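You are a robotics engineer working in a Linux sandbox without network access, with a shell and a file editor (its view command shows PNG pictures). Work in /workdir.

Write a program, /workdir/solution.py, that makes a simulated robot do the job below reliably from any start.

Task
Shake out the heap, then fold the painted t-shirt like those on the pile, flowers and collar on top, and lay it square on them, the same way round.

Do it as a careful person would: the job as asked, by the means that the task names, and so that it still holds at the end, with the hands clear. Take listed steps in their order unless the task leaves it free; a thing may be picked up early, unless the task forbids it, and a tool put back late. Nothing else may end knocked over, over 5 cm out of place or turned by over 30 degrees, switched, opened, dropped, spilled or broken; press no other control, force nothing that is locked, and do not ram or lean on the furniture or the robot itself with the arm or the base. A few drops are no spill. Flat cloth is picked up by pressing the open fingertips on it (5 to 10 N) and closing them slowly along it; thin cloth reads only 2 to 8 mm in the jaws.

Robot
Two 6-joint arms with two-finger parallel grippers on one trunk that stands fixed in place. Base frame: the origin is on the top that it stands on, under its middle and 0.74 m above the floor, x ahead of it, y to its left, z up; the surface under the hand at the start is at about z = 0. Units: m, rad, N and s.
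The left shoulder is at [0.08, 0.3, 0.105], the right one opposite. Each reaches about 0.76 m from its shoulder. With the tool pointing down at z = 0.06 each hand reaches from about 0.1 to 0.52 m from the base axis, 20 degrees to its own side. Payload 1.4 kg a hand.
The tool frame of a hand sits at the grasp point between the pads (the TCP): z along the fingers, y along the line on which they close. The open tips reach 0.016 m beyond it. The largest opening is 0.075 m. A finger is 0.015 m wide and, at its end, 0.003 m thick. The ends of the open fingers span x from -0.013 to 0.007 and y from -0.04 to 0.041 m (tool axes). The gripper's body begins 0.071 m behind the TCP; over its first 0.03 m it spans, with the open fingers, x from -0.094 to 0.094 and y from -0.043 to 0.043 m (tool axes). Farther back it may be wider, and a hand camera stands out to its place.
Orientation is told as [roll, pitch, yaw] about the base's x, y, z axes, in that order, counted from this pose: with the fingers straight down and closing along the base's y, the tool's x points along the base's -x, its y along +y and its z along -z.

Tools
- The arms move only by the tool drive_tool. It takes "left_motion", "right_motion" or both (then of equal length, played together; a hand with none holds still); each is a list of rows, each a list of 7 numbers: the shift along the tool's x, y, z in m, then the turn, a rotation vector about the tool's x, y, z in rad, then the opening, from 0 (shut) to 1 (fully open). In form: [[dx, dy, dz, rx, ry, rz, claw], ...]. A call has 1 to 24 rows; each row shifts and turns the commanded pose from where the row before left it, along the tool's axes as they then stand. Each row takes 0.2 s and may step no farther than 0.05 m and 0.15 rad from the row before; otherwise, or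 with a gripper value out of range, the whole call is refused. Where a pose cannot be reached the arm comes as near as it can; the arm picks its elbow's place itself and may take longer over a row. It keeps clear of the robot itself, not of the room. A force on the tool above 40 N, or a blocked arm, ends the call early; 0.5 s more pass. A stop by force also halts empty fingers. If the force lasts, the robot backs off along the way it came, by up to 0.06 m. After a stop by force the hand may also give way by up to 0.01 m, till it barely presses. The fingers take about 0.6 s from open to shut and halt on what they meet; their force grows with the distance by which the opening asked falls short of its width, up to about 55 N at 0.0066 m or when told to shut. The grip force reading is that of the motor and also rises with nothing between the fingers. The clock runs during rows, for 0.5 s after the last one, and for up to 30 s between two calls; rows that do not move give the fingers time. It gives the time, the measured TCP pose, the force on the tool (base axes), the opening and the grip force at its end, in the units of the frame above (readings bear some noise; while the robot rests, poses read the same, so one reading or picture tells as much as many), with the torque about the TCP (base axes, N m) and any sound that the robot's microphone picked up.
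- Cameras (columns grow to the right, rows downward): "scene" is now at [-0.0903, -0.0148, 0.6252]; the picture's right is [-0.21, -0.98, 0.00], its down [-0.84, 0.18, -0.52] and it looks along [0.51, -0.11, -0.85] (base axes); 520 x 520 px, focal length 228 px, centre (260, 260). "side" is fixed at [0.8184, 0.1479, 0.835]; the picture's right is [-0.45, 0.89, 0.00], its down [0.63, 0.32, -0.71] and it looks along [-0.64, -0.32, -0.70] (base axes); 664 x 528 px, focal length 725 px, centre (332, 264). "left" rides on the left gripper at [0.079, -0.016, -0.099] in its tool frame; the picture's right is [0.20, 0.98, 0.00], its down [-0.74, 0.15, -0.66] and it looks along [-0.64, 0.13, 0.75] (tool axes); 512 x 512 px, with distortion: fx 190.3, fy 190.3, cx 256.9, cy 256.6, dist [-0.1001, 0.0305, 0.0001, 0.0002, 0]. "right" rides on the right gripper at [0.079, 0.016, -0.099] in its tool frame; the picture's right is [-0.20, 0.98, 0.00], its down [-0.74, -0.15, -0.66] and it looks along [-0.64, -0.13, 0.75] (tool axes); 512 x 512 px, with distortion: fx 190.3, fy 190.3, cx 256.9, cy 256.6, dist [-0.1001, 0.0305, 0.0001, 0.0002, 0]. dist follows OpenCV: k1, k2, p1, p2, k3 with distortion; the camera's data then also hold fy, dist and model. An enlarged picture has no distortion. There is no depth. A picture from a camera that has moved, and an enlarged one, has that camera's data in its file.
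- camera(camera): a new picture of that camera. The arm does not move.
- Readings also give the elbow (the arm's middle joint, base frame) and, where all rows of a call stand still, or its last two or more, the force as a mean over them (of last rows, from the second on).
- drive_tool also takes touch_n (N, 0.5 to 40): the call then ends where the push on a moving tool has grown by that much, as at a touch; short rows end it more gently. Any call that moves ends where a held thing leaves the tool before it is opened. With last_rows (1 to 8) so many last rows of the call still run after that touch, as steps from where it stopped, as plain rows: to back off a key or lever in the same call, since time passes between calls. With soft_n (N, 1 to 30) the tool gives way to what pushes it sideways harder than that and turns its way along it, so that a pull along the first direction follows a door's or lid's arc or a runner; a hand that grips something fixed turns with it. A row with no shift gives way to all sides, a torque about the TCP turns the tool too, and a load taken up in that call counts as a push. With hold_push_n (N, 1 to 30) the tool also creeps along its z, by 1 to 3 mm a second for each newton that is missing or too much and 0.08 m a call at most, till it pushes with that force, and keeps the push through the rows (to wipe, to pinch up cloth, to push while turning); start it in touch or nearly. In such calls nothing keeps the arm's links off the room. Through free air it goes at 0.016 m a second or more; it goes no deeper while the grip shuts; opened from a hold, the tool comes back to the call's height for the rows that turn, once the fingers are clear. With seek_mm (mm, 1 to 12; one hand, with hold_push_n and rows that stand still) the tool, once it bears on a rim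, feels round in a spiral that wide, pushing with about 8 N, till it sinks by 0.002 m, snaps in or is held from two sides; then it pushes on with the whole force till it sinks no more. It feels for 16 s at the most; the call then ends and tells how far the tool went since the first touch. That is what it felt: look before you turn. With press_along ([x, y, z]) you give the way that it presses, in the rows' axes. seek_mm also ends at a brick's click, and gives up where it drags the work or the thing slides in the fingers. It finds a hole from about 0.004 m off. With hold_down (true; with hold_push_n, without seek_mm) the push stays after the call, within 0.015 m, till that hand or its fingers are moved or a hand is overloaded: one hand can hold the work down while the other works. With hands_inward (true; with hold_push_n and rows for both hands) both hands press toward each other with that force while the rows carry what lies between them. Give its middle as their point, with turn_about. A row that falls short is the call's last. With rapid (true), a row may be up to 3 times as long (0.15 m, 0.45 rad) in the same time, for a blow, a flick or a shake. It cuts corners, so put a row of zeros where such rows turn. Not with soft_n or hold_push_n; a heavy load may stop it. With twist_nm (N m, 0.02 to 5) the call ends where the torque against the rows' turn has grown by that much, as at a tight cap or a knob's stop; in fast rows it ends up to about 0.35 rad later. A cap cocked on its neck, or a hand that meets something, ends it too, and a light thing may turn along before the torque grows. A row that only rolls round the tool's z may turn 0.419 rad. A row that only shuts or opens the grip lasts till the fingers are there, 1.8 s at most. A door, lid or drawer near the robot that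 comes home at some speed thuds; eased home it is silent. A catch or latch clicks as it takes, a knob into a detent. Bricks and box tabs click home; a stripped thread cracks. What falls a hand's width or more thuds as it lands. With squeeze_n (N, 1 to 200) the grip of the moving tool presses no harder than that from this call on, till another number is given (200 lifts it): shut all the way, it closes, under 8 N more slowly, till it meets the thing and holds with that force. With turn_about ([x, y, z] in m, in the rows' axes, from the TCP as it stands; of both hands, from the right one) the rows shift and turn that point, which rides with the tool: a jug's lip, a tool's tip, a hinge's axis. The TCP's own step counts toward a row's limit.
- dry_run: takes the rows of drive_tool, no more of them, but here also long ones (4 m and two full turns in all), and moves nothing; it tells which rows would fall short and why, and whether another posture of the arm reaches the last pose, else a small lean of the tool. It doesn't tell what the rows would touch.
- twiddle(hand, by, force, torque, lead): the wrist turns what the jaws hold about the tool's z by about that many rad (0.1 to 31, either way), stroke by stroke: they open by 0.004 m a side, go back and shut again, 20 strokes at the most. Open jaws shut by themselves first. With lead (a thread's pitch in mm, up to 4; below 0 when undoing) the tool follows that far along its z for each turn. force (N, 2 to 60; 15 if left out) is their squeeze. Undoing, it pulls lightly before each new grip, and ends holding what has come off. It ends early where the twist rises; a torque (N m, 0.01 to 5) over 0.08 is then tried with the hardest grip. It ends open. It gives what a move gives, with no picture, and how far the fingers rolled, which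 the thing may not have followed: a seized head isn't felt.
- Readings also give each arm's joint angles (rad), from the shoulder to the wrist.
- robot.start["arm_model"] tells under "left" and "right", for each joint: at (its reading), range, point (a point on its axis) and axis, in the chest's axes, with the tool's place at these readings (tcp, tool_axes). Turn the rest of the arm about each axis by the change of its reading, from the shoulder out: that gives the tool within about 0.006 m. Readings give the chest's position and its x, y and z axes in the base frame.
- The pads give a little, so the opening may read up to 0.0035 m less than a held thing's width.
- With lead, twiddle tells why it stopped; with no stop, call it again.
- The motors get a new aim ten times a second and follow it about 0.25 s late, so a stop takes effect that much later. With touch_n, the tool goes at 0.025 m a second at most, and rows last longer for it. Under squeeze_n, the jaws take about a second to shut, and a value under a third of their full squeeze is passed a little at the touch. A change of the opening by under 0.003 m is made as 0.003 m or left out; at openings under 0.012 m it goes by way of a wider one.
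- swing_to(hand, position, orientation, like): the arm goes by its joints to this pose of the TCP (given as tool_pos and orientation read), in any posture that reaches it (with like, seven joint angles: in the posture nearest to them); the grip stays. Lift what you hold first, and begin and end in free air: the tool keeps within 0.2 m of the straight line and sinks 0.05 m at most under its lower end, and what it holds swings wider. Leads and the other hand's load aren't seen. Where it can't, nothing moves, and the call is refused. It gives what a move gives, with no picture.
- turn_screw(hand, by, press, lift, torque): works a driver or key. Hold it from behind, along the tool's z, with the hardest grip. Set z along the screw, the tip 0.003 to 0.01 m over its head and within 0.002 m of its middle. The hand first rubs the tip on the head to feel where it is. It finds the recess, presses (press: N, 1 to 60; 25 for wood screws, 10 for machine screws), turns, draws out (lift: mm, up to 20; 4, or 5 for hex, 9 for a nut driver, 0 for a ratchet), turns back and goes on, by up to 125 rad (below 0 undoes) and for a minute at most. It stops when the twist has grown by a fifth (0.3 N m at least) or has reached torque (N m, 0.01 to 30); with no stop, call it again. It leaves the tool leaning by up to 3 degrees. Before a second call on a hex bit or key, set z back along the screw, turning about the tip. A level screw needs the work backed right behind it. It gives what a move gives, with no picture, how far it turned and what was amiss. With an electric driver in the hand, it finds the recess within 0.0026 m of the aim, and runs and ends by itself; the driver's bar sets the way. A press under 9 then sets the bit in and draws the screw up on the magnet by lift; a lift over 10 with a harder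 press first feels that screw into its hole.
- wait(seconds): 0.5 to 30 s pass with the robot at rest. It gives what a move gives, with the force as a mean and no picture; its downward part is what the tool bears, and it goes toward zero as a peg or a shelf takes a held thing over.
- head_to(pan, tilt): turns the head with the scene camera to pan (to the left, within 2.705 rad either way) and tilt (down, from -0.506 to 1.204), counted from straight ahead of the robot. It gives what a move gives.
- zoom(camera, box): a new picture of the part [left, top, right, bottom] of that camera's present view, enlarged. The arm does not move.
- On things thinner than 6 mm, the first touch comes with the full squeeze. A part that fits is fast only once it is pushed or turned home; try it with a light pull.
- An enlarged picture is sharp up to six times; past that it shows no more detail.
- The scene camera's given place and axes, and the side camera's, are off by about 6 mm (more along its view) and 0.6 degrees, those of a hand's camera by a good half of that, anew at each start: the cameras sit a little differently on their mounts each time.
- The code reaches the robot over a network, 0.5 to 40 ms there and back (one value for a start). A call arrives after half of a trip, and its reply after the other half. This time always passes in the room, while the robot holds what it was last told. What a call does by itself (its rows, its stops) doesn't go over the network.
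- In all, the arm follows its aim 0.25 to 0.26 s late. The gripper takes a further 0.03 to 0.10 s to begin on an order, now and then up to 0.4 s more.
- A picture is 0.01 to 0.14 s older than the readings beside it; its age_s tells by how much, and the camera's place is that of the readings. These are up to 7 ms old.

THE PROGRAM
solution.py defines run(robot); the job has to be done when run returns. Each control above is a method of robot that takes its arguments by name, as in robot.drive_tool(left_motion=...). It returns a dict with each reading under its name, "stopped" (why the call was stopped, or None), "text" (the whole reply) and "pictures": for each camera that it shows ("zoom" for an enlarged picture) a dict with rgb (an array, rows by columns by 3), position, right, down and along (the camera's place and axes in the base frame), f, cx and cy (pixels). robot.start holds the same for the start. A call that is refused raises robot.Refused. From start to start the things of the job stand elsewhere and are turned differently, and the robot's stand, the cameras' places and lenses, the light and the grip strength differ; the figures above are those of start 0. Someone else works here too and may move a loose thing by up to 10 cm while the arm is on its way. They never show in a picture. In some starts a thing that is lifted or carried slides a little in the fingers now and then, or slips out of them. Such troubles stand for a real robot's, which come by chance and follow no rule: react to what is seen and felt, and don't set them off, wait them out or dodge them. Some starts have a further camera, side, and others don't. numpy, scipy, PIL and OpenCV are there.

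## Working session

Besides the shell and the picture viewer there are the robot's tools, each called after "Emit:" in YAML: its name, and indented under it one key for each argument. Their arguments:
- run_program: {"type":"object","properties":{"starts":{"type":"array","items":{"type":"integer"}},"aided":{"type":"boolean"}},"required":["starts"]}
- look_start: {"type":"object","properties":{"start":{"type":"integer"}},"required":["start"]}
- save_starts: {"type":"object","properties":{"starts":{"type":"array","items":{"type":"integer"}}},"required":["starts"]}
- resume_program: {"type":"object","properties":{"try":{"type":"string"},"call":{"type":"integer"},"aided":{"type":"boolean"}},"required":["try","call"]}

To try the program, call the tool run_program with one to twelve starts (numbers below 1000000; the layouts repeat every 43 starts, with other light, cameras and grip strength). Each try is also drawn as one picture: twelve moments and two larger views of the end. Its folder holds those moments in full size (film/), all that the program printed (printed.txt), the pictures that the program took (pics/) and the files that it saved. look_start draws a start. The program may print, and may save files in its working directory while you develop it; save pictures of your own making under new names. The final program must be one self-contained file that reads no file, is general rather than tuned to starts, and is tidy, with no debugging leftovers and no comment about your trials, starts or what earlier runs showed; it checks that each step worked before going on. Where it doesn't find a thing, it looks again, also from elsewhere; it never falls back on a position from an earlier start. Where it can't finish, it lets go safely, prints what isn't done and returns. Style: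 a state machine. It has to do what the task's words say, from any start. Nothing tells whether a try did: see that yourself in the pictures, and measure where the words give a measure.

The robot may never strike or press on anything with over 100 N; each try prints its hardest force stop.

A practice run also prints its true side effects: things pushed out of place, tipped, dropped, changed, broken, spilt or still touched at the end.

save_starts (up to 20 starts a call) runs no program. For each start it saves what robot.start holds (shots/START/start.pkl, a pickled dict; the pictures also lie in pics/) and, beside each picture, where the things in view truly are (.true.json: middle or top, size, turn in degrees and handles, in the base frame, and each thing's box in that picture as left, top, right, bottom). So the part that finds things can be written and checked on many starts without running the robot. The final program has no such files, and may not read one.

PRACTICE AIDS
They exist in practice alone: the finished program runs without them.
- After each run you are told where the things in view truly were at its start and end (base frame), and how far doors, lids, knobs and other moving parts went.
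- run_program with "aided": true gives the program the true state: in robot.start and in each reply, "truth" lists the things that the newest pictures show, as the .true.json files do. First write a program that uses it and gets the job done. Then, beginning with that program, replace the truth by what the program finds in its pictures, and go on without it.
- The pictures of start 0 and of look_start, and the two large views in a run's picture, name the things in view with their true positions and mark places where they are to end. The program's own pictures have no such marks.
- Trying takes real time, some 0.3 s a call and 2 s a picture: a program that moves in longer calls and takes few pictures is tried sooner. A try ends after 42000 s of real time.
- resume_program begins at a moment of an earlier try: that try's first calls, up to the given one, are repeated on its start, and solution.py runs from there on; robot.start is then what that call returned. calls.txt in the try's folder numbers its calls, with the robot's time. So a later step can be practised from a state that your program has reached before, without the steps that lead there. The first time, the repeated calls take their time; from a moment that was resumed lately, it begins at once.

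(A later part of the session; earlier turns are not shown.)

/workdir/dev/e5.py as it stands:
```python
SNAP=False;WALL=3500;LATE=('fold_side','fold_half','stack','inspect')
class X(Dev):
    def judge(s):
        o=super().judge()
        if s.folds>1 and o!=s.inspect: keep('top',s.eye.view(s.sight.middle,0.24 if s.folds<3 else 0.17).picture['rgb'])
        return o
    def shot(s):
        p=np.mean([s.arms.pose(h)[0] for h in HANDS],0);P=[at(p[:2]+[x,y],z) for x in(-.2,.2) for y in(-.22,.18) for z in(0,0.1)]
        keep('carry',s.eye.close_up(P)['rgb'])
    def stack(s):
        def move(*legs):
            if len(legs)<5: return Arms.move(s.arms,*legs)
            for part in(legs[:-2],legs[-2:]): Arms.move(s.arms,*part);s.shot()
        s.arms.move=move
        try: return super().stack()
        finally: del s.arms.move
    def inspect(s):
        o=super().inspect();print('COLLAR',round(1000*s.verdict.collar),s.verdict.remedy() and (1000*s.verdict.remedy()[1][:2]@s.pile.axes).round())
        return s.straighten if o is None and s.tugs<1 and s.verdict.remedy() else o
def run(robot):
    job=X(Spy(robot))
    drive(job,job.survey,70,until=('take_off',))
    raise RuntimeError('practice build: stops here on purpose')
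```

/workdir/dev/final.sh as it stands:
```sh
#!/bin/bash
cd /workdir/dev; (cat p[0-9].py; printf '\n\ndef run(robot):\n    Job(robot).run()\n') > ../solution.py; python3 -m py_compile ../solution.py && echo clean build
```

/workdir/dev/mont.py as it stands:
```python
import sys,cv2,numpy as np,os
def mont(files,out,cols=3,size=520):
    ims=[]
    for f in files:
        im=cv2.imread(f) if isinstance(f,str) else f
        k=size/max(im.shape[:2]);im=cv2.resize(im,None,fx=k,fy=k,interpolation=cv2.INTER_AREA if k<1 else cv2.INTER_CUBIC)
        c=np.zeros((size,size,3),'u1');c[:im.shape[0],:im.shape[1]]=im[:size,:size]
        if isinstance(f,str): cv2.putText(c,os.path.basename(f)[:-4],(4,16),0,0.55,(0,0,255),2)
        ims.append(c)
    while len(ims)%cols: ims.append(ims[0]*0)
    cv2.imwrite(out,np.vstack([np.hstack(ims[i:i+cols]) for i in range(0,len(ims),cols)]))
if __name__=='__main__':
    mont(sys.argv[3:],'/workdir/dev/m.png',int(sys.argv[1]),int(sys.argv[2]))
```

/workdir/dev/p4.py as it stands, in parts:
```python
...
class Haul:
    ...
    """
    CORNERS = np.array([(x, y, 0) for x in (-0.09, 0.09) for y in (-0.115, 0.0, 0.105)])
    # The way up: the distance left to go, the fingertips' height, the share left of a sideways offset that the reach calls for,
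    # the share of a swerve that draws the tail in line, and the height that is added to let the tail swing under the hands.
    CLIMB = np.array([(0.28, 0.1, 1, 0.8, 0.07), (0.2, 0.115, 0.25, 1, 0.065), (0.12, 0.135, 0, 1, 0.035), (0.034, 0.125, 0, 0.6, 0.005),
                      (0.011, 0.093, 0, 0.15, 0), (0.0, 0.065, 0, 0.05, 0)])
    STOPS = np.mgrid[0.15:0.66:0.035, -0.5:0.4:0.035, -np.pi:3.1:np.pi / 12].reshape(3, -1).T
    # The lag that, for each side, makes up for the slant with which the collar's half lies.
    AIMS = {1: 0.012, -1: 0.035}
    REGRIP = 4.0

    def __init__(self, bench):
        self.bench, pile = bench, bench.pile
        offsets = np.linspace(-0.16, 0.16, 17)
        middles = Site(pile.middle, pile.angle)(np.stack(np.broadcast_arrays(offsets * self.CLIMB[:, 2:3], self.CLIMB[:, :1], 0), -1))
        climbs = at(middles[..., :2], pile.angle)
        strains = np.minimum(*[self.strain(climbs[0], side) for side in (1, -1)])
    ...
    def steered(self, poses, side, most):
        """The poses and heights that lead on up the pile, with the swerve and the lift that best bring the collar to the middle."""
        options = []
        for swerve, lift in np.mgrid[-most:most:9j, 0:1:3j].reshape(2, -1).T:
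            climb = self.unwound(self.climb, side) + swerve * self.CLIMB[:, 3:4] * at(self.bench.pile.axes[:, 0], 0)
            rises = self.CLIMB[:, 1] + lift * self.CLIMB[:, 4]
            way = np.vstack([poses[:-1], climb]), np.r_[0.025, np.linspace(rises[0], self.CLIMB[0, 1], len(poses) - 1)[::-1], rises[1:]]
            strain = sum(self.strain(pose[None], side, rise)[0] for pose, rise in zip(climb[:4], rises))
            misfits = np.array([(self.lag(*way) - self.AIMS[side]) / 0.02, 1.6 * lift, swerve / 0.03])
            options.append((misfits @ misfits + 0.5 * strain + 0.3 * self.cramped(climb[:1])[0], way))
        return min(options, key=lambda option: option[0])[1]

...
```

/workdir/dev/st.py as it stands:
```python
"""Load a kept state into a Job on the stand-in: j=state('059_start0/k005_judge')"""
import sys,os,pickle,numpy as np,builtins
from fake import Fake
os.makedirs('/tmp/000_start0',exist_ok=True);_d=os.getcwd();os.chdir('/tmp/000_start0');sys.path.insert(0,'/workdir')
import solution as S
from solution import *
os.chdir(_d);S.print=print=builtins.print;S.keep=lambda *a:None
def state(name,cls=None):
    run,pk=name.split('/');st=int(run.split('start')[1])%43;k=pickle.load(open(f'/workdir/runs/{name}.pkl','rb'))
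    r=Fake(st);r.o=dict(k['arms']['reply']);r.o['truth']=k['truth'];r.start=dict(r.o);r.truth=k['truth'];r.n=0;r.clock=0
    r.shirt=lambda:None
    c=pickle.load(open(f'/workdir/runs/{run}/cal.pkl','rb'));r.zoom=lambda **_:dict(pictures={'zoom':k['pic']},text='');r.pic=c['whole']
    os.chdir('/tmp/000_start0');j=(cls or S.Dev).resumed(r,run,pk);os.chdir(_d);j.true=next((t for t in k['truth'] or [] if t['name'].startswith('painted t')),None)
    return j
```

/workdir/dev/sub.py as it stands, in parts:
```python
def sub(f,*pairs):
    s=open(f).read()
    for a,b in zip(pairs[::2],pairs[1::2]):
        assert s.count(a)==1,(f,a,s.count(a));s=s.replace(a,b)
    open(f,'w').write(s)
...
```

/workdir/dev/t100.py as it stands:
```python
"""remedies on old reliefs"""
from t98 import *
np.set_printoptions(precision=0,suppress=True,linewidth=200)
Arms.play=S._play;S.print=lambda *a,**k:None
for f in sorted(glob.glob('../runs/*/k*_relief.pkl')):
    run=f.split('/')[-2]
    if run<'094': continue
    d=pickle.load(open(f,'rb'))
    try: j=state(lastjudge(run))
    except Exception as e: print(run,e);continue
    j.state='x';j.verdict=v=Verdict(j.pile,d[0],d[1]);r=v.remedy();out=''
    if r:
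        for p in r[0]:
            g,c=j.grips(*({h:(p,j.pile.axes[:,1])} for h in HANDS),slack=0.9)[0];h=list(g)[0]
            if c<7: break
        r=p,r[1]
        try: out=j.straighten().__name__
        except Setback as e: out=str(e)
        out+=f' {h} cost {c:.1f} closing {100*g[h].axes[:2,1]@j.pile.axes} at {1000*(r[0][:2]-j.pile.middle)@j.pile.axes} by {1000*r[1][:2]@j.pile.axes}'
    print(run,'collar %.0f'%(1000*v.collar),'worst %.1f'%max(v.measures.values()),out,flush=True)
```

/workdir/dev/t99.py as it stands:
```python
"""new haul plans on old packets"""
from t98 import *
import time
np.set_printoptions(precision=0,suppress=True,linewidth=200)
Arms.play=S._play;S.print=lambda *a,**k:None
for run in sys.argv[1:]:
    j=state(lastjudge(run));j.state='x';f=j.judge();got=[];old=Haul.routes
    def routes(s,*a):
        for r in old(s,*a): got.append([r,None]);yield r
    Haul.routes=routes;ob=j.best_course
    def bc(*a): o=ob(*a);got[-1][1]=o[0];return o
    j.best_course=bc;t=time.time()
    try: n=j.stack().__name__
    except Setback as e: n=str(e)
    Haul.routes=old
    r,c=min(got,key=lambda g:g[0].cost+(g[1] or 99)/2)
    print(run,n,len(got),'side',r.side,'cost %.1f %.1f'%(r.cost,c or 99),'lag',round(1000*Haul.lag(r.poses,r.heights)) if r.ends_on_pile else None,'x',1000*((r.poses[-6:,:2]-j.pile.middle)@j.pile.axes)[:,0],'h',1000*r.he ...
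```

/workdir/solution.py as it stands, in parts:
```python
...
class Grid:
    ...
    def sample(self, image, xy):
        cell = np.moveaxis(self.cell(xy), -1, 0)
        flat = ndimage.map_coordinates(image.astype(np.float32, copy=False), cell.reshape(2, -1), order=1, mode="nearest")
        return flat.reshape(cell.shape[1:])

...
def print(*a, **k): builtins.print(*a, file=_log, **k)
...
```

```bash
cd /workdir/dev; python3 - <<'E'
from sub import *
sub('p4.py','swerve / 0.03','swerve / 0.04','AIMS = {1: 0.012, -1: 0.035}','AIMS = {1: 0.015, -1: 0.031}')
E
./mk.sh e3.py e5.py; (python3 t99.py 101_start17 101_start38 101_start7 102_start9 097_start24 097_start8 091_start16 > a.txt 2>&1 & python3 t100.py > b.txt 2>&1; wait); cat a.txt b.txt
python3 -c "
from sub import *
sub('p5.py','300, 39000','300, 23000')"; ./final.sh; timeout 200 python3 fake.py 8 2>&1 | tail -5; python3 -m pyflakes ../solution.py 2>&1 | head; grep -c . ../solution.py; python3 -c "
import numpy as np
r=np.random.default_rng(103);L=r.choice(43,10,replace=False);print((L+43*r.integers(20,200,10)).tolist(),L.tolist())"
```

```text
built
101_start17 inspect 2 side 1 cost 6.4 6.1 lag 23 x [-19. -24. -24. -14.  -4.  -1.] h [170. 180. 170.] t 3
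101_start38 inspect 2 side 1 cost 4.3 4.5 lag 28 x [-19. -24. -24. -14.  -4.  -1.] h [135. 148. 153.] t 4
101_start7 inspect 3 side 1 cost 6.1 8.9 lag 25 x [-38. -48. -48. -29.  -7.  -2.] h [135. 148. 153.] t 4
102_start9 inspect 2 side -1 cost 2.3 3.2 lag 22 x [29. 36. 36. 22.  5.  2.] h [100. 115. 135.] t 3
097_start24 inspect 2 side -1 cost 2.5 3.9 lag 32 x [-10. -12. -12.  -7.  -2.  -1.] h [100. 115. 135.] t 5
097_start8 inspect 2 side -1 cost 2.8 3.8 lag 44 x [ 10.  -7. -12.  -7.  -2.  -1.] h [135. 148. 153.] t 5
091_start16 judge 5 side -1 cost 12.7 3.5 lag None x [239. 271. 303. 335. 366.] h [25. 25.] t 18
094_start1 collar 44 worst 2.0 inspect right cost 0.3 closing [ 17. -98.] at [-64.  55.] by [-19.  -4.]
095_start1 collar 27 worst 1.4 inspect right cost 0.3 closing [ 17. -98.] at [-62.  65.] by [-22.  -4.]
096_start9 collar -29 worst 1.3 inspect left cost 0.0 closing [-17. -98.] at [59. 84.] by [ 23. -17.]
097_start17 collar 4 worst 1.6 
097_start17 collar 5 worst 1.3 
097_start2 collar 31 worst 1.4 inspect left cost 4.2 closing [-17. -98.] at [-33.  64.] by [-24. -17.]
097_start24 collar -8 worst 1.0 
097_start29 collar 19 worst 1.3 
097_start4 collar 20 worst 1.5 inspect left cost 5.0 closing [-50. -87.] at [-45.  57.] by [-23. -15.]
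097_start4 collar 6 worst 1.4 
097_start8 collar 10 worst 0.8 
098_start0 collar -13 worst 1.8 
098_start32 collar 8 worst 1.2 
101_start17 collar 28 worst 1.3 inspect right cost 0.3 closing [ 17. -98.] at [-52.  70.] by [-29.  -7.]
101_start18 collar 34 worst 1.5 inspect right cost 3.0 closing [ 77. -64.] at [-52.  72.] by [-33.  -8.]
101_start20 collar 8 worst 0.9 
101_start29 collar -36 worst 1.7 inspect left cost 0.1 closing [-17. -98.] at [59. 85.] by [ 24. -17.]
101_start38 collar 34 worst 1.5 inspect right cost 0.4 closing [ 34. -94.] at [-60.  70.] by [-29.  -7.]
101_start41 collar 27 worst 1.3 the shoulder is out of reach right cost 16.1 closing [ 50. -87.] at [-15.  58.] by [-29.  -6.]
101_start7 collar -42 worst 1.9 
102_start1 collar 65 worst 2.9 inspect right cost 0.3 closing [ 17. -98.] at [-67.  50.] by [-18.  -3.]
102_start1 collar 39 worst 1.8 
102_start9 collar 40 worst 1.8 inspect left cost 0.3 closing [   0. -100.] at [-50.  63.] by [-32.  -8.]
102_start9 collar 5 worst 1.2 
clean build
lay_across: the arms have no clear way
lay_across: the arms have no clear way
lay_across: the arms have no clear way
lay_across: the arms have no clear way
Not done: the shirt is not folded
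python3.13: No module named pyflakes
1717
[4249, 2031, 4585, 5009, 6586, 896, 4259, 1011, 8274, 7619] [35, 10, 27, 21, 7, 36, 2, 22, 18, 8]
```

```bash
cd /workdir; ls; wc -l solution.py; grep -n "MOST_STEPS\|MOST_SECONDS" solution.py; nproc; free -g; cat dev/final.sh dev/mk.sh 2>/dev/null
```

```text
__pycache__
dev
pics
runs
shots
solution.py
start0
2046 solution.py
1631:    MOST_STEPS, MOST_SECONDS = 300, 23000
1652:        return max(self.steps / self.MOST_STEPS, (time.monotonic() - self.began) / self.MOST_SECONDS)
2
               total        used        free      shared  buff/cache   available
Mem:               3           0           3           0           0           3
Swap:              0           0           0
#!/bin/bash
cd /workdir/dev; (cat p[0-9].py; printf '\n\ndef run(robot):\n    Job(robot).run()\n') > ../solution.py; python3 -m py_compile ../solution.py && echo clean build
#!/bin/bash
cd /workdir/dev; cat p[0-9].py hook.py "$@" > ../solution.py; python3 -m py_compile ../solution.py && echo built
```

```bash
cd /workdir; cp solution.py dev/clean_v103.py; printf 'def run(robot):\n    raise RuntimeError("clock check only")\n' > solution.py
```

```text
(no output)
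```

Emit:
run_program:
  starts: [0]
  aided: true

```text
start 0: the program crashed; ended at 0 s after 0 calls; force stops 0; side effects: none; picture: runs/103_start0/film.png
truly, at the start (base frame, m): painted t-shirt middle [0.298, -0.049, 0.028], its own corners (two of the hem, then the upper outer ends) [[0.298, 0.017, 0.002], [0.222, -0.035, 0.002], [0.205, -0.071, 0.001], [0.365, 0.016, 0.001]], the middle of its top edge [0.305, -0.15, 0.002], 20% lying open; folded blue t-shirt middle [0.589, -0.306, 0.031], turned 146.0 degrees; folded blue t-shirt middle [0.591, -0.314, 0.01], turned 143.0 degrees
truly, at the end (base frame, m): painted t-shirt middle [0.298, -0.049, 0.028], its own corners (two of the hem, then the upper outer ends) [[0.298, 0.017, 0.002], [0.222, -0.035, 0.002], [0.205, -0.071, 0.001], [0.365, 0.016, 0.001]], the middle of its top edge [0.305, -0.15, 0.002], 20% lying open; folded blue t-shirt middle [0.589, -0.306, 0.031], turned 146.0 degrees; folded blue t-shirt middle [0.591, -0.314, 0.01], turned 143.0 degrees
Traceback (most recent call last):
  File "solution.py", line 2, in run
    raise RuntimeError("clock check only")
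RuntimeError: clock check only
```

```bash
cd /workdir; cp dev/clean_v103.py solution.py; ls runs | tail -15
```

```text
101_start41
101_start7
102_start1
102_start11
102_start16
102_start17
102_start18
102_start19
102_start2
102_start29
102_start32
102_start38
102_start41
102_start9
103_start0
```

```bash
cd /workdir/dev; sed -i 's/MOST_STEPS, MOST_SECONDS = 300, 23000/MOST_STEPS, MOST_SECONDS = 300, 24000/' p5.py; ./final.sh; grep -n "MOST_SECONDS =" ../solution.py; cp ../solution.py clean_v104.py
python3 - <<'E'
import random
r=random.Random(20270104)
plus=[0,1,7,15,16,17,18,19,20,23,32,34,37,38,41,42]; minus=[11,13,39,40]
keep=[4249,2031,4585,5009,6586,896,8274]
l=r.sample([p for p in plus if p not in (7,18)],2)+r.sample(minus,1)
new=[43*r.randrange(20,200)+k for k in l]
s=keep+new
print(s,[k%43 for k in s])
E
ls ../runs | sed 's/.*start//' | sort -n | uniq | tr '\n' ' '; sed -n 1625,1700p ../solution.py
```

```text
clean build
1631:    MOST_STEPS, MOST_SECONDS = 300, 24000
[4249, 2031, 4585, 5009, 6586, 896, 8274, 3134, 4774, 1674] [35, 10, 27, 21, 7, 36, 18, 38, 1, 40]
0 1 2 3 4 5 6 7 8 9 10 11 12 13 14 15 16 17 18 19 20 21 22 23 24 26 29 32 33 34 35 36 37 38 39 40 41 42 

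# ----------------------------------------------------------------- the job

class Job(Bench):
    """The state machine: each state is a method that gives the next one."""
    MOST_STEPS, MOST_SECONDS = 300, 24000
    WIDTH = 0.19
    SLEEVE = (0.2, -0.045)
    # The outline of the shirt once it is laid down by a corner of its hem (y below 0) and the cuff across from that.
    DIAGONAL = np.array([(0.02, 0.25), (0.02, 0.08), (0.02, -0.08), (0.02, -0.25), (0.11, -0.2), (0.21, -0.14), (0.3, -0.125),
                         (0.29, 0.0), (0.26, 0.09), (0.19, 0.17), (0.11, 0.22), (0.16, 0.08), (0.16, -0.07)])
    # Out, down and back over the fold: distance ahead and height of the shoulder and of the hem's corner, and their span.
    FLING = np.array([(0.12, 0.455, 0.12, 0.385, 0.394), (0.285, 0.43, 0.235, 0.38, 0.392), (0.265, 0.35, 0.22, 0.33, 0.395),
                      (0.08, 0.194, 0.07, 0.19, 0.4), (-0.03, 0.107, -0.035, 0.11, 0.395), (-0.105, 0.044, -0.11, 0.045, 0.38),
                      (-0.075, 0.049, -0.08, 0.05, 0.375), (-0.04, 0.02, -0.045, 0.02, 0.375)])

    def __init__(self, robot):
        super().__init__(robot)
        self.folds, self.tugs, self.collar, self.holds = 0, 0, None, {}
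        self.tried, self.known = [], False
        self.failed, self.undone = [], "the shirt is not folded"
        self.began, self.steps = time.monotonic(), 0

    @property
    def spent(self):
        """The share of the steps or of the time that is used up."""
        return max(self.steps / self.MOST_STEPS, (time.monotonic() - self.began) / self.MOST_SECONDS)

    def run(self):
        """Go from state to state till the shirt lies neatly on the pile, or trying on makes no sense."""
        state = self.survey
        while state and self.spent < 1:
            self.steps += 1
            try:
                state = state()
            except Exception as trouble:
                print(f"{state.__name__}: {trouble}")
                self.failed.append(state)
                state = self.recover if self.failed.count(state) < 8 else None
        if self.undone:
            for last_step in (self.put_down, self.arms.park):
                with suppress(Setback, self.arms.robot.Refused):
                    last_step()
            print("Not done:", self.undone)

    def rest_clear_of(self, points):
        for hand in HANDS:
            self.arms.find_rest(hand, self.eye, points)
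        self.arms.park()

    def survey(self):
        """Take the arms out of the way, find the errors of arms and camera, and find the pile."""
        cloth = np.zeros(self.grid.shape, bool)
        for _ in range(3):
            cloth |= self.eye.view().cloth & (self.room.inside(self.grid.xy) > 0)
            self.rest_clear_of(at(self.grid.xy[morph(cloth, cv2.MORPH_DILATE, 12)][::150], 0.02))
        calibrate(self.arms, self.eye)
        self.pile = self.room.pile = Pile(self.eye, self.eye.view())
        self.rest_clear_of(self.pile.points())
        self.gauge = Gauge(self.eye, self.pile)
        return self.judge

    def recover(self):
        """Let go after a setback; a shirt that cannot be taken from the table may lie on the pile."""
        self.put_down()
        if not self.gauge:
            return self.search
        on_pile = self.failed[-1] in (self.take_off, self.straighten) or self.failed[-2:] == [self.take_corner] * 2
        return self.inspect if on_pile else self.judge

    def search(self):
        """Turn the head and move the arms, to see the table from elsewhere."""
        self.failed.append(self.search)
        count = self.failed.count(self.search)
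        if count > 4:
```

Emit:
run_program:
  starts: [4249,2031,4585,5009,6586,896,8274,3134,4774,1674]

```text
start 4249: the program ran to its end; ended at 687 s after 319 calls; force stops 0; side effects: none; picture: runs/104_start4249/film.png
truly, at the start (base frame, m): painted t-shirt middle [0.197, 0.128, 0.028], its own corners (two of the hem, then the upper outer ends) [[0.163, 0.183, 0.002], [0.126, 0.099, 0.002], [0.13, 0.059, 0.001], [0.22, 0.218, 0.001]], the middle of its top edge [0.257, 0.045, 0.002], 20% lying open; folded blue t-shirt middle [0.552, 0.192, 0.031], turned 174.0 degrees; folded blue t-shirt middle [0.558, 0.186, 0.01], turned 171.0 degrees
truly, at the end (base frame, m): painted t-shirt middle [0.544, 0.202, 0.055], its own corners (two of the hem, then the upper outer ends) [[0.533, 0.174, 0.051], [0.497, 0.136, 0.045], [0.515, 0.172, 0.064], [0.548, 0.107, 0.043]], the middle of its top edge [0.529, 0.078, 0.041], 29% lying open; folded blue t-shirt middle [0.552, 0.192, 0.031], turned 174.0 degrees; folded blue t-shirt middle [0.558, 0.186, 0.01], turned 171.0 degrees
stack: a hand holds too little cloth

start 2031: the program ran to its end; ended at 396 s after 214 calls; force stops 0; side effects: none; picture: runs/104_start2031/film.png
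truly, at the start (base frame, m): painted t-shirt middle [0.201, 0.135, 0.027], its own corners (two of the hem, then the upper outer ends) [[0.196, 0.144, 0.001], [0.196, 0.086, 0.001], [0.195, 0.046, 0.002], [0.203, 0.227, 0.001]], the middle of its top edge [0.138, 0.048, 0.003], 24% lying open; folded blue t-shirt middle [0.519, 0.132, 0.031], turned -150.0 degrees; folded blue t-shirt middle [0.527, 0.13, 0.01], turned -153.0 degrees
truly, at the end (base frame, m): painted t-shirt middle [0.51, 0.152, 0.057], its own corners (two of the hem, then the upper outer ends) [[0.548, 0.119, 0.051], [0.519, 0.08, 0.048], [0.508, 0.103, 0.067], [0.597, 0.094, 0.045]], the middle of its top edge [0.561, 0.058, 0.052], 26% lying open; folded blue t-shirt middle [0.518, 0.132, 0.031], turned -150.0 degrees; folded blue t-shirt middle [0.527, 0.13, 0.01], turned -153.0 degrees
spread: a hand holds too little cloth

start 4585: the program ran to its end; ended at 850 s after 438 calls; force stops 0; side effects: none; picture: runs/104_start4585/film.png
truly, at the start (base frame, m): painted t-shirt middle [0.192, 0.104, 0.027], its own corners (two of the hem, then the upper outer ends) [[0.19, 0.094, 0.001], [0.227, 0.139, 0.001], [0.253, 0.169, 0.002], [0.132, 0.035, 0.001]], the middle of its top edge [0.296, 0.131, 0.003], 24% lying open; folded blue t-shirt middle [0.559, 0.175, 0.031], turned -165.0 degrees; folded blue t-shirt middle [0.566, 0.171, 0.01], turned -167.0 degrees
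truly, at the end (base frame, m): painted t-shirt middle [0.554, 0.18, 0.055], its own corners (two of the hem, then the upper outer ends) [[0.591, 0.116, 0.051], [0.537, 0.103, 0.05], [0.534, 0.128, 0.063], [0.61, 0.151, 0.05]], the middle of its top edge [0.598, 0.071, 0.043], 29% lying open; folded blue t-shirt middle [0.56, 0.175, 0.031], turned -164.0 degrees; folded blue t-shirt middle [0.567, 0.171, 0.01], turned -167.0 degrees; teal painted ornament middle [0.522, -0.405, 0.59], turned 180.0 degrees; pink painted ornament middle [0.412, -0.405, 0.56], turned -110.0 degrees
lay_across: a hand fell short
lay_across: a hand fell short
Beginning again: the shirt is on the pile, but it is not of the pile's size, a part of it sticks out

start 5009: the program ran to its end; ended at 310 s after 180 calls; force stops 0; side effects: none; picture: runs/104_start5009/film.png
truly, at the start (base frame, m): painted t-shirt middle [0.194, 0.111, 0.028], its own corners (two of the hem, then the upper outer ends) [[0.147, 0.065, 0.002], [0.237, 0.048, 0.002], [0.276, 0.061, 0.001], [0.1, 0.112, 0.001]], the middle of its top edge [0.26, 0.188, 0.002], 20% lying open; folded blue t-shirt middle [0.613, 0.212, 0.031], turned -176.0 degrees; folded blue t-shirt middle [0.619, 0.207, 0.01], turned -178.0 degrees
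truly, at the end (base frame, m): painted t-shirt middle [0.613, 0.212, 0.054], its own corners (two of the hem, then the upper outer ends) [[0.645, 0.166, 0.05], [0.6, 0.156, 0.049], [0.581, 0.154, 0.068], [0.643, 0.17, 0.052]], the middle of its top edge [0.635, 0.092, 0.034], 30% lying open; folded blue t-shirt middle [0.613, 0.212, 0.031], turned -176.0 degrees; folded blue t-shirt middle [0.619, 0.207, 0.01], turned -178.0 degrees; teal painted ornament middle [0.522, -0.405, 0.59], turned 180.0 degrees; pink painted ornament middle [0.412, -0.405, 0.56], turned -110.0 degrees
shake_out: the shirt's tail is out of reach

start 6586: the program ran to its end; ended at 603 s after 291 calls; force stops 0; side effects: none; picture: runs/104_start6586/film.png
truly, at the start (base frame, m): painted t-shirt middle [0.254, -0.009, 0.027], its own corners (two of the hem, then the upper outer ends) [[0.245, -0.003, 0.001], [0.27, -0.056, 0.001], [0.286, -0.092, 0.002], [0.216, 0.075, 0.001]], the middle of its top edge [0.234, -0.114, 0.003], 24% lying open; folded blue t-shirt middle [0.487, -0.223, 0.031], turned 110.0 degrees; folded blue t-shirt middle [0.484, -0.231, 0.01], turned 108.0 degrees
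truly, at the end (base frame, m): painted t-shirt middle [0.504, -0.222, 0.056], its own corners (two of the hem, then the upper outer ends) [[0.531, -0.304, 0.06], [0.44, -0.237, 0.054], [0.451, -0.195, 0.071], [0.465, -0.251, 0.047]], the middle of its top edge [0.391, -0.273, 0.043], 30% lying open; folded blue t-shirt middle [0.491, -0.227, 0.031], turned 113.0 degrees; folded blue t-shirt middle [0.488, -0.235, 0.01], turned 110.0 degrees
stack: a hand holds too little cloth

start 896: the program ran to its end; ended at 286 s after 159 calls; force stops 0; side effects: none; picture: runs/104_start896/film.png
truly, at the start (base frame, m): painted t-shirt middle [0.189, 0.107, 0.027], its own corners (two of the hem, then the upper outer ends) [[0.184, 0.098, 0.001], [0.231, 0.132, 0.001], [0.264, 0.155, 0.002], [0.114, 0.054, 0.001]], the middle of its top edge [0.296, 0.108, 0.003], 24% lying open; folded blue t-shirt middle [0.502, 0.211, 0.031], turned -169.0 degrees; folded blue t-shirt middle [0.509, 0.207, 0.01], turned -172.0 degrees
truly, at the end (base frame, m): painted t-shirt middle [0.499, 0.226, 0.056], its own corners (two of the hem, then the upper outer ends) [[0.523, 0.166, 0.053], [0.475, 0.158, 0.047], [0.46, 0.169, 0.069], [0.559, 0.235, 0.061]], the middle of its top edge [0.524, 0.109, 0.043], 28% lying open; folded blue t-shirt middle [0.503, 0.211, 0.031], turned -169.0 degrees; folded blue t-shirt middle [0.51, 0.207, 0.01], turned -172.0 degrees

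start 8274: the program ran to its end; ended at 356 s after 209 calls; force stops 0; side effects: none; picture: runs/104_start8274/film.png
truly, at the start (base frame, m): painted t-shirt middle [0.246, -0.032, 0.027], its own corners (two of the hem, then the upper outer ends) [[0.24, -0.04, 0.001], [0.294, -0.017, 0.001], [0.331, -0.002, 0.002], [0.162, -0.066, 0.001]], the middle of its top edge [0.351, -0.055, 0.003], 24% lying open; folded blue t-shirt middle [0.604, -0.247, 0.031], turned 135.0 degrees; folded blue t-shirt middle [0.605, -0.255, 0.01], turned 133.0 degrees
truly, at the end (base frame, m): painted t-shirt middle [0.619, -0.238, 0.054], its own corners (two of the hem, then the upper outer ends) [[0.62, -0.325, 0.051], [0.58, -0.279, 0.048], [0.565, -0.242, 0.067], [0.584, -0.264, 0.055]], the middle of its top edge [0.543, -0.33, 0.043], 30% lying open; folded blue t-shirt middle [0.604, -0.247, 0.031], turned 135.0 degrees; folded blue t-shirt middle [0.605, -0.255, 0.01], turned 133.0 degrees

start 3134: the program ran to its end; ended at 460 s after 259 calls; force stops 0; side effects: none; picture: runs/104_start3134/film.png
truly, at the start (base frame, m): painted t-shirt middle [0.248, -0.034, 0.027], its own corners (two of the hem, then the upper outer ends) [[0.243, -0.044, 0.001], [0.292, -0.011, 0.001], [0.326, 0.01, 0.002], [0.17, -0.083, 0.001]], the middle of its top edge [0.355, -0.039, 0.003], 25% lying open; folded blue t-shirt middle [0.573, -0.227, 0.031], turned 133.0 degrees; folded blue t-shirt middle [0.573, -0.235, 0.01], turned 130.0 degrees
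truly, at the end (base frame, m): painted t-shirt middle [0.586, -0.22, 0.055], its own corners (two of the hem, then the upper outer ends) [[0.562, -0.282, 0.051], [0.523, -0.25, 0.048], [0.536, -0.225, 0.071], [0.562, -0.269, 0.051]], the middle of its top edge [0.483, -0.294, 0.043], 29% lying open; folded blue t-shirt middle [0.573, -0.227, 0.031], turned 133.0 degrees; folded blue t-shirt middle [0.573, -0.235, 0.01], turned 130.0 degrees

start 4774: the program ran to its end; ended at 1001 s after 501 calls; force stops 0; side effects: none; picture: runs/104_start4774/film.png
truly, at the start (base frame, m): painted t-shirt middle [0.253, -0.017, 0.028], its own corners (two of the hem, then the upper outer ends) [[0.199, 0.02, 0.002], [0.199, -0.072, 0.002], [0.219, -0.107, 0.001], [0.238, 0.075, 0.001]], the middle of its top edge [0.341, -0.069, 0.002], 20% lying open; folded blue t-shirt middle [0.513, -0.234, 0.031], turned 154.0 degrees; folded blue t-shirt middle [0.516, -0.242, 0.01], turned 151.0 degrees
truly, at the end (base frame, m): painted t-shirt middle [0.525, -0.216, 0.049], its own corners (two of the hem, then the upper outer ends) [[0.596, -0.251, 0.048], [0.448, -0.228, 0.046], [0.423, -0.28, 0.046], [0.567, -0.341, 0.043]], the middle of its top edge [0.47, -0.344, 0.042], 38% lying open; folded blue t-shirt middle [0.513, -0.234, 0.031], turned 154.0 degrees; folded blue t-shirt middle [0.516, -0.242, 0.01], turned 151.0 degrees
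stack: a hand holds too little cloth
Beginning again: the shirt is on the pile, but it is not of the pile's size, a part of it sticks out
Not done: the shirt is on the pile, but it is not of the pile's size

start 1674: the program ran to its end; ended at 695 s after 328 calls; force stops 0; side effects: none; picture: runs/104_start1674/film.png
truly, at the start (base frame, m): painted t-shirt middle [0.216, 0.147, 0.027], its own corners (two of the hem, then the upper outer ends) [[0.226, 0.146, 0.001], [0.177, 0.178, 0.001], [0.144, 0.201, 0.002], [0.292, 0.096, 0.001]], the middle of its top edge [0.177, 0.247, 0.003], 24% lying open; folded blue t-shirt middle [0.408, 0.389, 0.031], turned -126.0 degrees; folded blue t-shirt middle [0.416, 0.391, 0.01], turned -128.0 degrees
truly, at the end (base frame, m): painted t-shirt middle [0.391, 0.399, 0.056], its own corners (two of the hem, then the upper outer ends) [[0.444, 0.369, 0.052], [0.445, 0.345, 0.055], [0.411, 0.369, 0.067], [0.467, 0.421, 0.052]], the middle of its top edge [0.476, 0.318, 0.043], 26% lying open; folded blue t-shirt middle [0.407, 0.39, 0.031], turned -126.0 degrees; folded blue t-shirt middle [0.416, 0.391, 0.01], turned -128.0 degrees
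Beginning again: the shirt is on the pile, but its edges are not on those of the pile
spread: a hand holds too little cloth
```

```bash
cd /workdir/dev; cat truth099.py | head -5; cat meas.py; cat ends.py; ls ../runs/104_start896 ../runs/104_start896/film; for d in ../runs/104_*; do echo $d $(stat -c %y $d/printed.txt $d/calls.txt| cut -c12-19) $(ls -t $d/pics/* | head -1 | xargs stat -c %y | cut -c12-19); done
```

```text
# start: (top slab at start x,y,deg), (top slab at end), shirt middle, own corners, neck
T={33:((.565,.163,-167),(.588,.191,-165),(.573,.2),[[0.641,0.158],[0.587,0.132],[0.557,0.167],[0.643,0.154]],(.595,.092)),
34:((.56,-.178,112),(.562,-.179,113),(.56,-.167),[[0.537,-0.234],[0.509,-0.125],[0.499,-0.142],[0.52,-0.222]],(.44,-.205)),
35:((.552,.192,174),(.552,.192,174),(.553,.202),[[0.586,0.157],[0.533,0.164],[0.503,0.15],[0.625,0.139]],(.546,.074)),
36:((.502,.211,-169),(.503,.21,-169),(.505,.212),[[0.533,0.181],[0.464,0.15],[0.458,0.154],[0.588,0.125]],(.521,.093)),
"""measure the ends of a clean run against the true pile: meas.py 099"""
from st import *
import glob,json,importlib
from mont import mont
R=sys.argv[1];T=importlib.import_module('truth'+R).T;G=Gauge.GRID;ref=np.load('ref.npy').astype('f4')
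def load(f):
    p={k:np.array(v) if isinstance(v,list) else v for k,v in json.load(open(f[:-3]+'json')).items()};p['rgb']=cv2.imread(f)[...,::-1].copy();return p
def triples(run):
    fs=sorted(glob.glob(run+'/pics/*.png'),key=lambda f:int(f.split('/')[-1].split('_')[0]));k=''.join('z' if 'zoom' in f else 's' if 'scene' in f else '-' for f in fs)
    import re
    return [[fs[m.start()+i] for i in(1,3,5)] for m in re.finditer('szszszs',k)]
ims=[];keepd={}
for s,(p0,p1,mid,oc,neck) in T.items():
    tr=triples(f'../runs/{R}_start{s}');first=[load(f) for f in tr[0]]
    cells=lambda p:at(np.array(p[:2])+spun(G.xy,np.radians(np.array(p[2]))),0.042)
    errs=[];top=(np.abs(G.xy)<[0.075,0.095]).all(-1);g=Gauge.__new__(Gauge)
    b,_=hues(Gauge.colours(first[0],cells(p0),np.zeros(6)));tb=np.median(b[b<np.percentile(b,40)])
    for pic in first:
        def yel(t,blur):
            b,gr=hues(Gauge.colours(pic,cells(p0),np.r_[0.01*(t-1),0,0,0]));y=(1/(1+np.exp((b-tb+0.1)*8)))*(1/(1+np.exp((0.12-gr)*40)))*(np.abs(G.xy)<0.1).all(-1)
            return cv2.GaussianBlur(y.astype('f4')-ref,(0,0),blur)[top]
        t=np.ones(3)
        for blur in(10,5,2): t=least_squares(yel,t,diff_step=0.03,max_nfev=10,args=(blur,)).x
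        errs.append(np.r_[0.01*(t-1),0,0,0])
    for i in(1,2):
        f=lambda t:g.texture(g.light(first[i],cells(p0),errs[i]+np.r_[0.01*(t-1),0,0,0])-g.light(first[0],cells(p0),errs[0]),2)[top]
        errs[i]=errs[i]+np.r_[0.01*(least_squares(f,np.ones(3),diff_step=0.03,max_nfev=8).x-1),0,0,0]
    for n,fs in list(enumerate(tr))[1 if 'all' in sys.argv else -1:]:
        last=[load(f) for f in fs];final=n==len(tr)-1
        pile=Pile.__new__(Pile);pile.middle,pile.angle,pile.size,pile.flowers=np.array(p1[:2]),np.radians(p1[2]),np.array([.189,.229]),np.array([[-.003,-.042]])
        eye=Eye.__new__(Eye);eye.table_blue=tb;g.eye,g.pile,g.errors=eye,pile,errs;g.pictures=lambda:(last,cells(p1),last[0]['position'])
        pts,y=g.measure();v=Verdict(pile,pts,y);own=lambda c:(np.array(c)-pile.middle)@pile.axes
        print(s,n,'off',(v.offsets*1000).round(),'size',((v.offsets[:2]+v.offsets[2:])*1000).round(),'bulge',(v.bulges*1000).round(),'fill',round(v.fill,2),'top',round(v.top,3),*(('mid',(own(mid)*1000).round(),'neck',(own(neck)*1000).round()) if final else ()))
        keepd[f'{s}.{n}']=(pts,y,own(neck) if final else None)
        H=Grid((-0.16,0.16),(-0.16,0.16),0.002);o=np.argsort(pts[:,2]);k=np.round(H.cell(pts[o])).astype(int).clip(0,H.shape[0]-1)
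        h=np.zeros(H.shape);h[k[:,0],k[:,1]]=pts[o,2];h=np.where(h>0,h,cv2.dilate(h,np.ones((3,3))))
        im=cv2.applyColorMap(((h-0.02)/0.09*255).clip(0,255).astype('u1'),cv2.COLORMAP_TURBO)*(h>0)[...,None];yy=k[y[o]];im[yy[:,0],yy[:,1]]=255;im=cv2.resize(im,None,fx=3,fy=3,interpolation=0)
        Q=lambda c:np.round(3*H.cell(c)[...,::-1]+1).astype('i4');sq=np.array([[1,1],[1,-1],[-1,-1],[-1,1]])
        cv2.polylines(im,[Q(sq*pile.size/2)],True,(255,255,255),1);cv2.polylines(im,[Q(sq*(pile.size/2+0.025))],True,(0,0,255),1)
        if final: cv2.circle(im,Q(own(neck)).tolist(),4,(255,0,255),-1)
        cv2.putText(im,f'{s}.{n}',(5,22),0,0.8,(255,255,255),2);ims.append(im)
mont(ims,'m.png',5,390);pickle.dump(keepd,open(f'gauged{R}.pkl','wb'))
"""last three close-ups of each run"""
import sys,glob,cv2,numpy as np
from mont import mont
ims=[]
for r in sys.argv[1:]:
    for f in sorted(glob.glob(r+'/pics/*_zoom.png'),key=lambda f:int(f.split('/')[-1].split('_')[0]))[-3:]:
        im=cv2.imread(f);h=im.shape[0];im=np.ascontiguousarray(np.clip(im*1.25,0,255).astype('u1'));cv2.putText(im,r.split('start')[1],(5,22),0,0.8,(0,0,255),2);ims.append(im)
mont(ims,'m.png',6,330)
../runs/104_start896:
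calls.txt
film
film.png
pics
printed.txt
solution.py

../runs/104_start896/film:
00_0s.png
01_15s.png
02_32s.png
03_60s.png
04_72s.png
05_84s.png
06_103s.png
07_146s.png
08_186s.png
09_249s.png
10_281s.png
11_286s.png
../runs/104_start1674 04:20:24 00:00:00 00:00:00
../runs/104_start2031 02:46:20 00:00:00 00:00:00
../runs/104_start3134 01:34:57 00:00:00 00:00:00
../runs/104_start4249 03:27:01 00:00:00 00:00:00
../runs/104_start4585 04:52:41 00:00:00 00:00:00
../runs/104_start4774 06:32:05 00:00:00 00:00:00
../runs/104_start5009 01:48:24 00:00:00 00:00:00
../runs/104_start6586 04:28:17 00:00:00 00:00:00
../runs/104_start8274 01:35:42 00:00:00 00:00:00
../runs/104_start896 01:35:42 00:00:00 00:00:00
```

```bash
cd /workdir/dev; cat > truth104.py <<'E'
T={4249:((.552,.192,174),(.552,.192,174),(.544,.202),[[0.533,0.174],[0.497,0.136],[0.515,0.172],[0.548,0.107]],(.529,.078)),
2031:((.519,.132,-150),(.518,.132,-150),(.51,.152),[[0.548,0.119],[0.519,0.08],[0.508,0.103],[0.597,0.094]],(.561,.058)),
4585:((.559,.175,-165),(.56,.175,-164),(.554,.18),[[0.591,0.116],[0.537,0.103],[0.534,0.128],[0.61,0.151]],(.598,.071)),
5009:((.613,.212,-176),(.613,.212,-176),(.613,.212),[[0.645,0.166],[0.6,0.156],[0.581,0.154],[0.643,0.17]],(.635,.092)),
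6586:((.487,-.223,110),(.491,-.227,113),(.504,-.222),[[0.531,-0.304],[0.44,-0.237],[0.451,-0.195],[0.465,-0.251]],(.391,-.273)),
896:((.502,.211,-169),(.503,.211,-169),(.499,.226),[[0.523,0.166],[0.475,0.158],[0.46,0.169],[0.559,0.235]],(.524,.109)),
8274:((.604,-.247,135),(.604,-.247,135),(.619,-.238),[[0.62,-0.325],[0.58,-0.279],[0.565,-0.242],[0.584,-0.264]],(.543,-.33)),
3134:((.573,-.227,133),(.573,-.227,133),(.586,-.22),[[0.562,-0.282],[0.523,-0.25],[0.536,-0.225],[0.562,-0.269]],(.483,-.294)),
4774:((.513,-.234,154),(.513,-.234,154),(.525,-.216),[[0.596,-0.251],[0.448,-0.228],[0.423,-0.28],[0.567,-0.341]],(.47,-.344)),
1674:((.408,.389,-126),(.407,.39,-126),(.391,.399),[[0.444,0.369],[0.445,0.345],[0.411,0.369],[0.467,0.421]],(.476,.318))}
E
head -5 st.py; ./mk.sh e3.py e5.py; timeout 500 python3 meas.py 104 all; cp m.png m104.png; ./final.sh; python3 ends.py ../runs/104_start{4249,2031,4585,5009,6586,896,8274,3134,4774,1674}; cp m.png ends104.png
```

```text
"""Load a kept state into a Job on the stand-in: j=state('059_start0/k005_judge')"""
import sys,os,pickle,numpy as np,builtins
from fake import Fake
os.makedirs('/tmp/000_start0',exist_ok=True);_d=os.getcwd();os.chdir('/tmp/000_start0');sys.path.insert(0,'/workdir')
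import solution as S
built
4249 1 off [  6.   0. -12.   0.] size [-6.  1.] bulge [ 7. 13. 10.  3.] fill 1.01 top 0.088 mid [ 9. -9.] neck [ 11. 116.]
2031 1 off [ -1. -22.   1.   6.] size [ -0. -16.] bulge [ 6. 10. 12.  7.] fill 1.03 top 0.088 mid [ -3. -21.] neck [-0. 86.]
4585 1 off [ 23. -12. -14.   5.] size [ 9. -7.] bulge [18. 10. 10.  3.] fill 1.01 top 0.083
4585 2 off [ 23. -17.  -4.   3.] size [ 19. -14.] bulge [15. 10.  5.  5.] fill 1.01 top 0.088
4585 3 off [ 23. -17.   1.  -1.] size [ 24. -18.] bulge [13.  5.  7.  6.] fill 0.99 top 0.09
4585 4 off [13. -2.  6. -5.] size [19. -7.] bulge [10.  8.  5.  3.] fill 1.01 top 0.085 mid [ 4. -6.] neck [ -8. 110.]
5009 1 off [ -7.   0.  13. -10.] size [ 6. -9.] bulge [30.  8.  8. 10.] fill 1.05 top 0.083 mid [0. 0.] neck [-14. 121.]
6586 1 off [ 1.  3. -2. 12.] size [-1. 15.] bulge [17.  8. 12.  9.] fill 1.02 top 0.088 mid [ -0. -14.] neck [ -3. 110.]
896 1 off [ 6. -7.  3.  3.] size [ 9. -4.] bulge [ 7. 10.  5.  2.] fill 1.02 top 0.085 mid [  1. -15.] neck [ -1. 104.]
8274 1 off [ 1. -5. 10.  8.] size [11.  3.] bulge [12.  8. 10. 15.] fill 1.01 top 0.085 mid [ -4. -17.] neck [-16. 102.]
3134 1 off [-10.   3.   1.   8.] size [-9. 11.] bulge [15. 10.  7.  7.] fill 1.01 top 0.083 mid [ -4. -14.] neck [ 12. 112.]
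4774 1 off [15. 10. 10. 16.] size [26. 26.] bulge [25.  5. 30.  8.] fill 0.98 top 0.08
4774 2 off [18.  0. 10. 23.] size [28. 23.] bulge [20. 15. 10.  5.] fill 1.03 top 0.075 mid [ -3. -21.] neck [-10. 118.]
1674 1 off [  1. -27.   1.   5.] size [  1. -22.] bulge [ 5. 10.  5.  5.] fill 1.01 top 0.083
1674 2 off [ -7. -12.  -4.   3.] size [-11.  -9.] bulge [8. 7. 5. 3.] fill 1.02 top 0.08 mid [  2. -18.] neck [18. 98.]
clean build
/workdir/solution.py:654: RuntimeWarning: Degrees of freedom <= 0 for slice
  (xx, xy), (_, yy) = np.cov(points.T)
numpy/lib/_function_base_impl.py:2914: RuntimeWarning: divide by zero encountered in divide
  c *= np.true_divide(1, fact)
numpy/lib/_function_base_impl.py:2914: RuntimeWarning: invalid value encountered in multiply
  c *= np.true_divide(1, fact)
```

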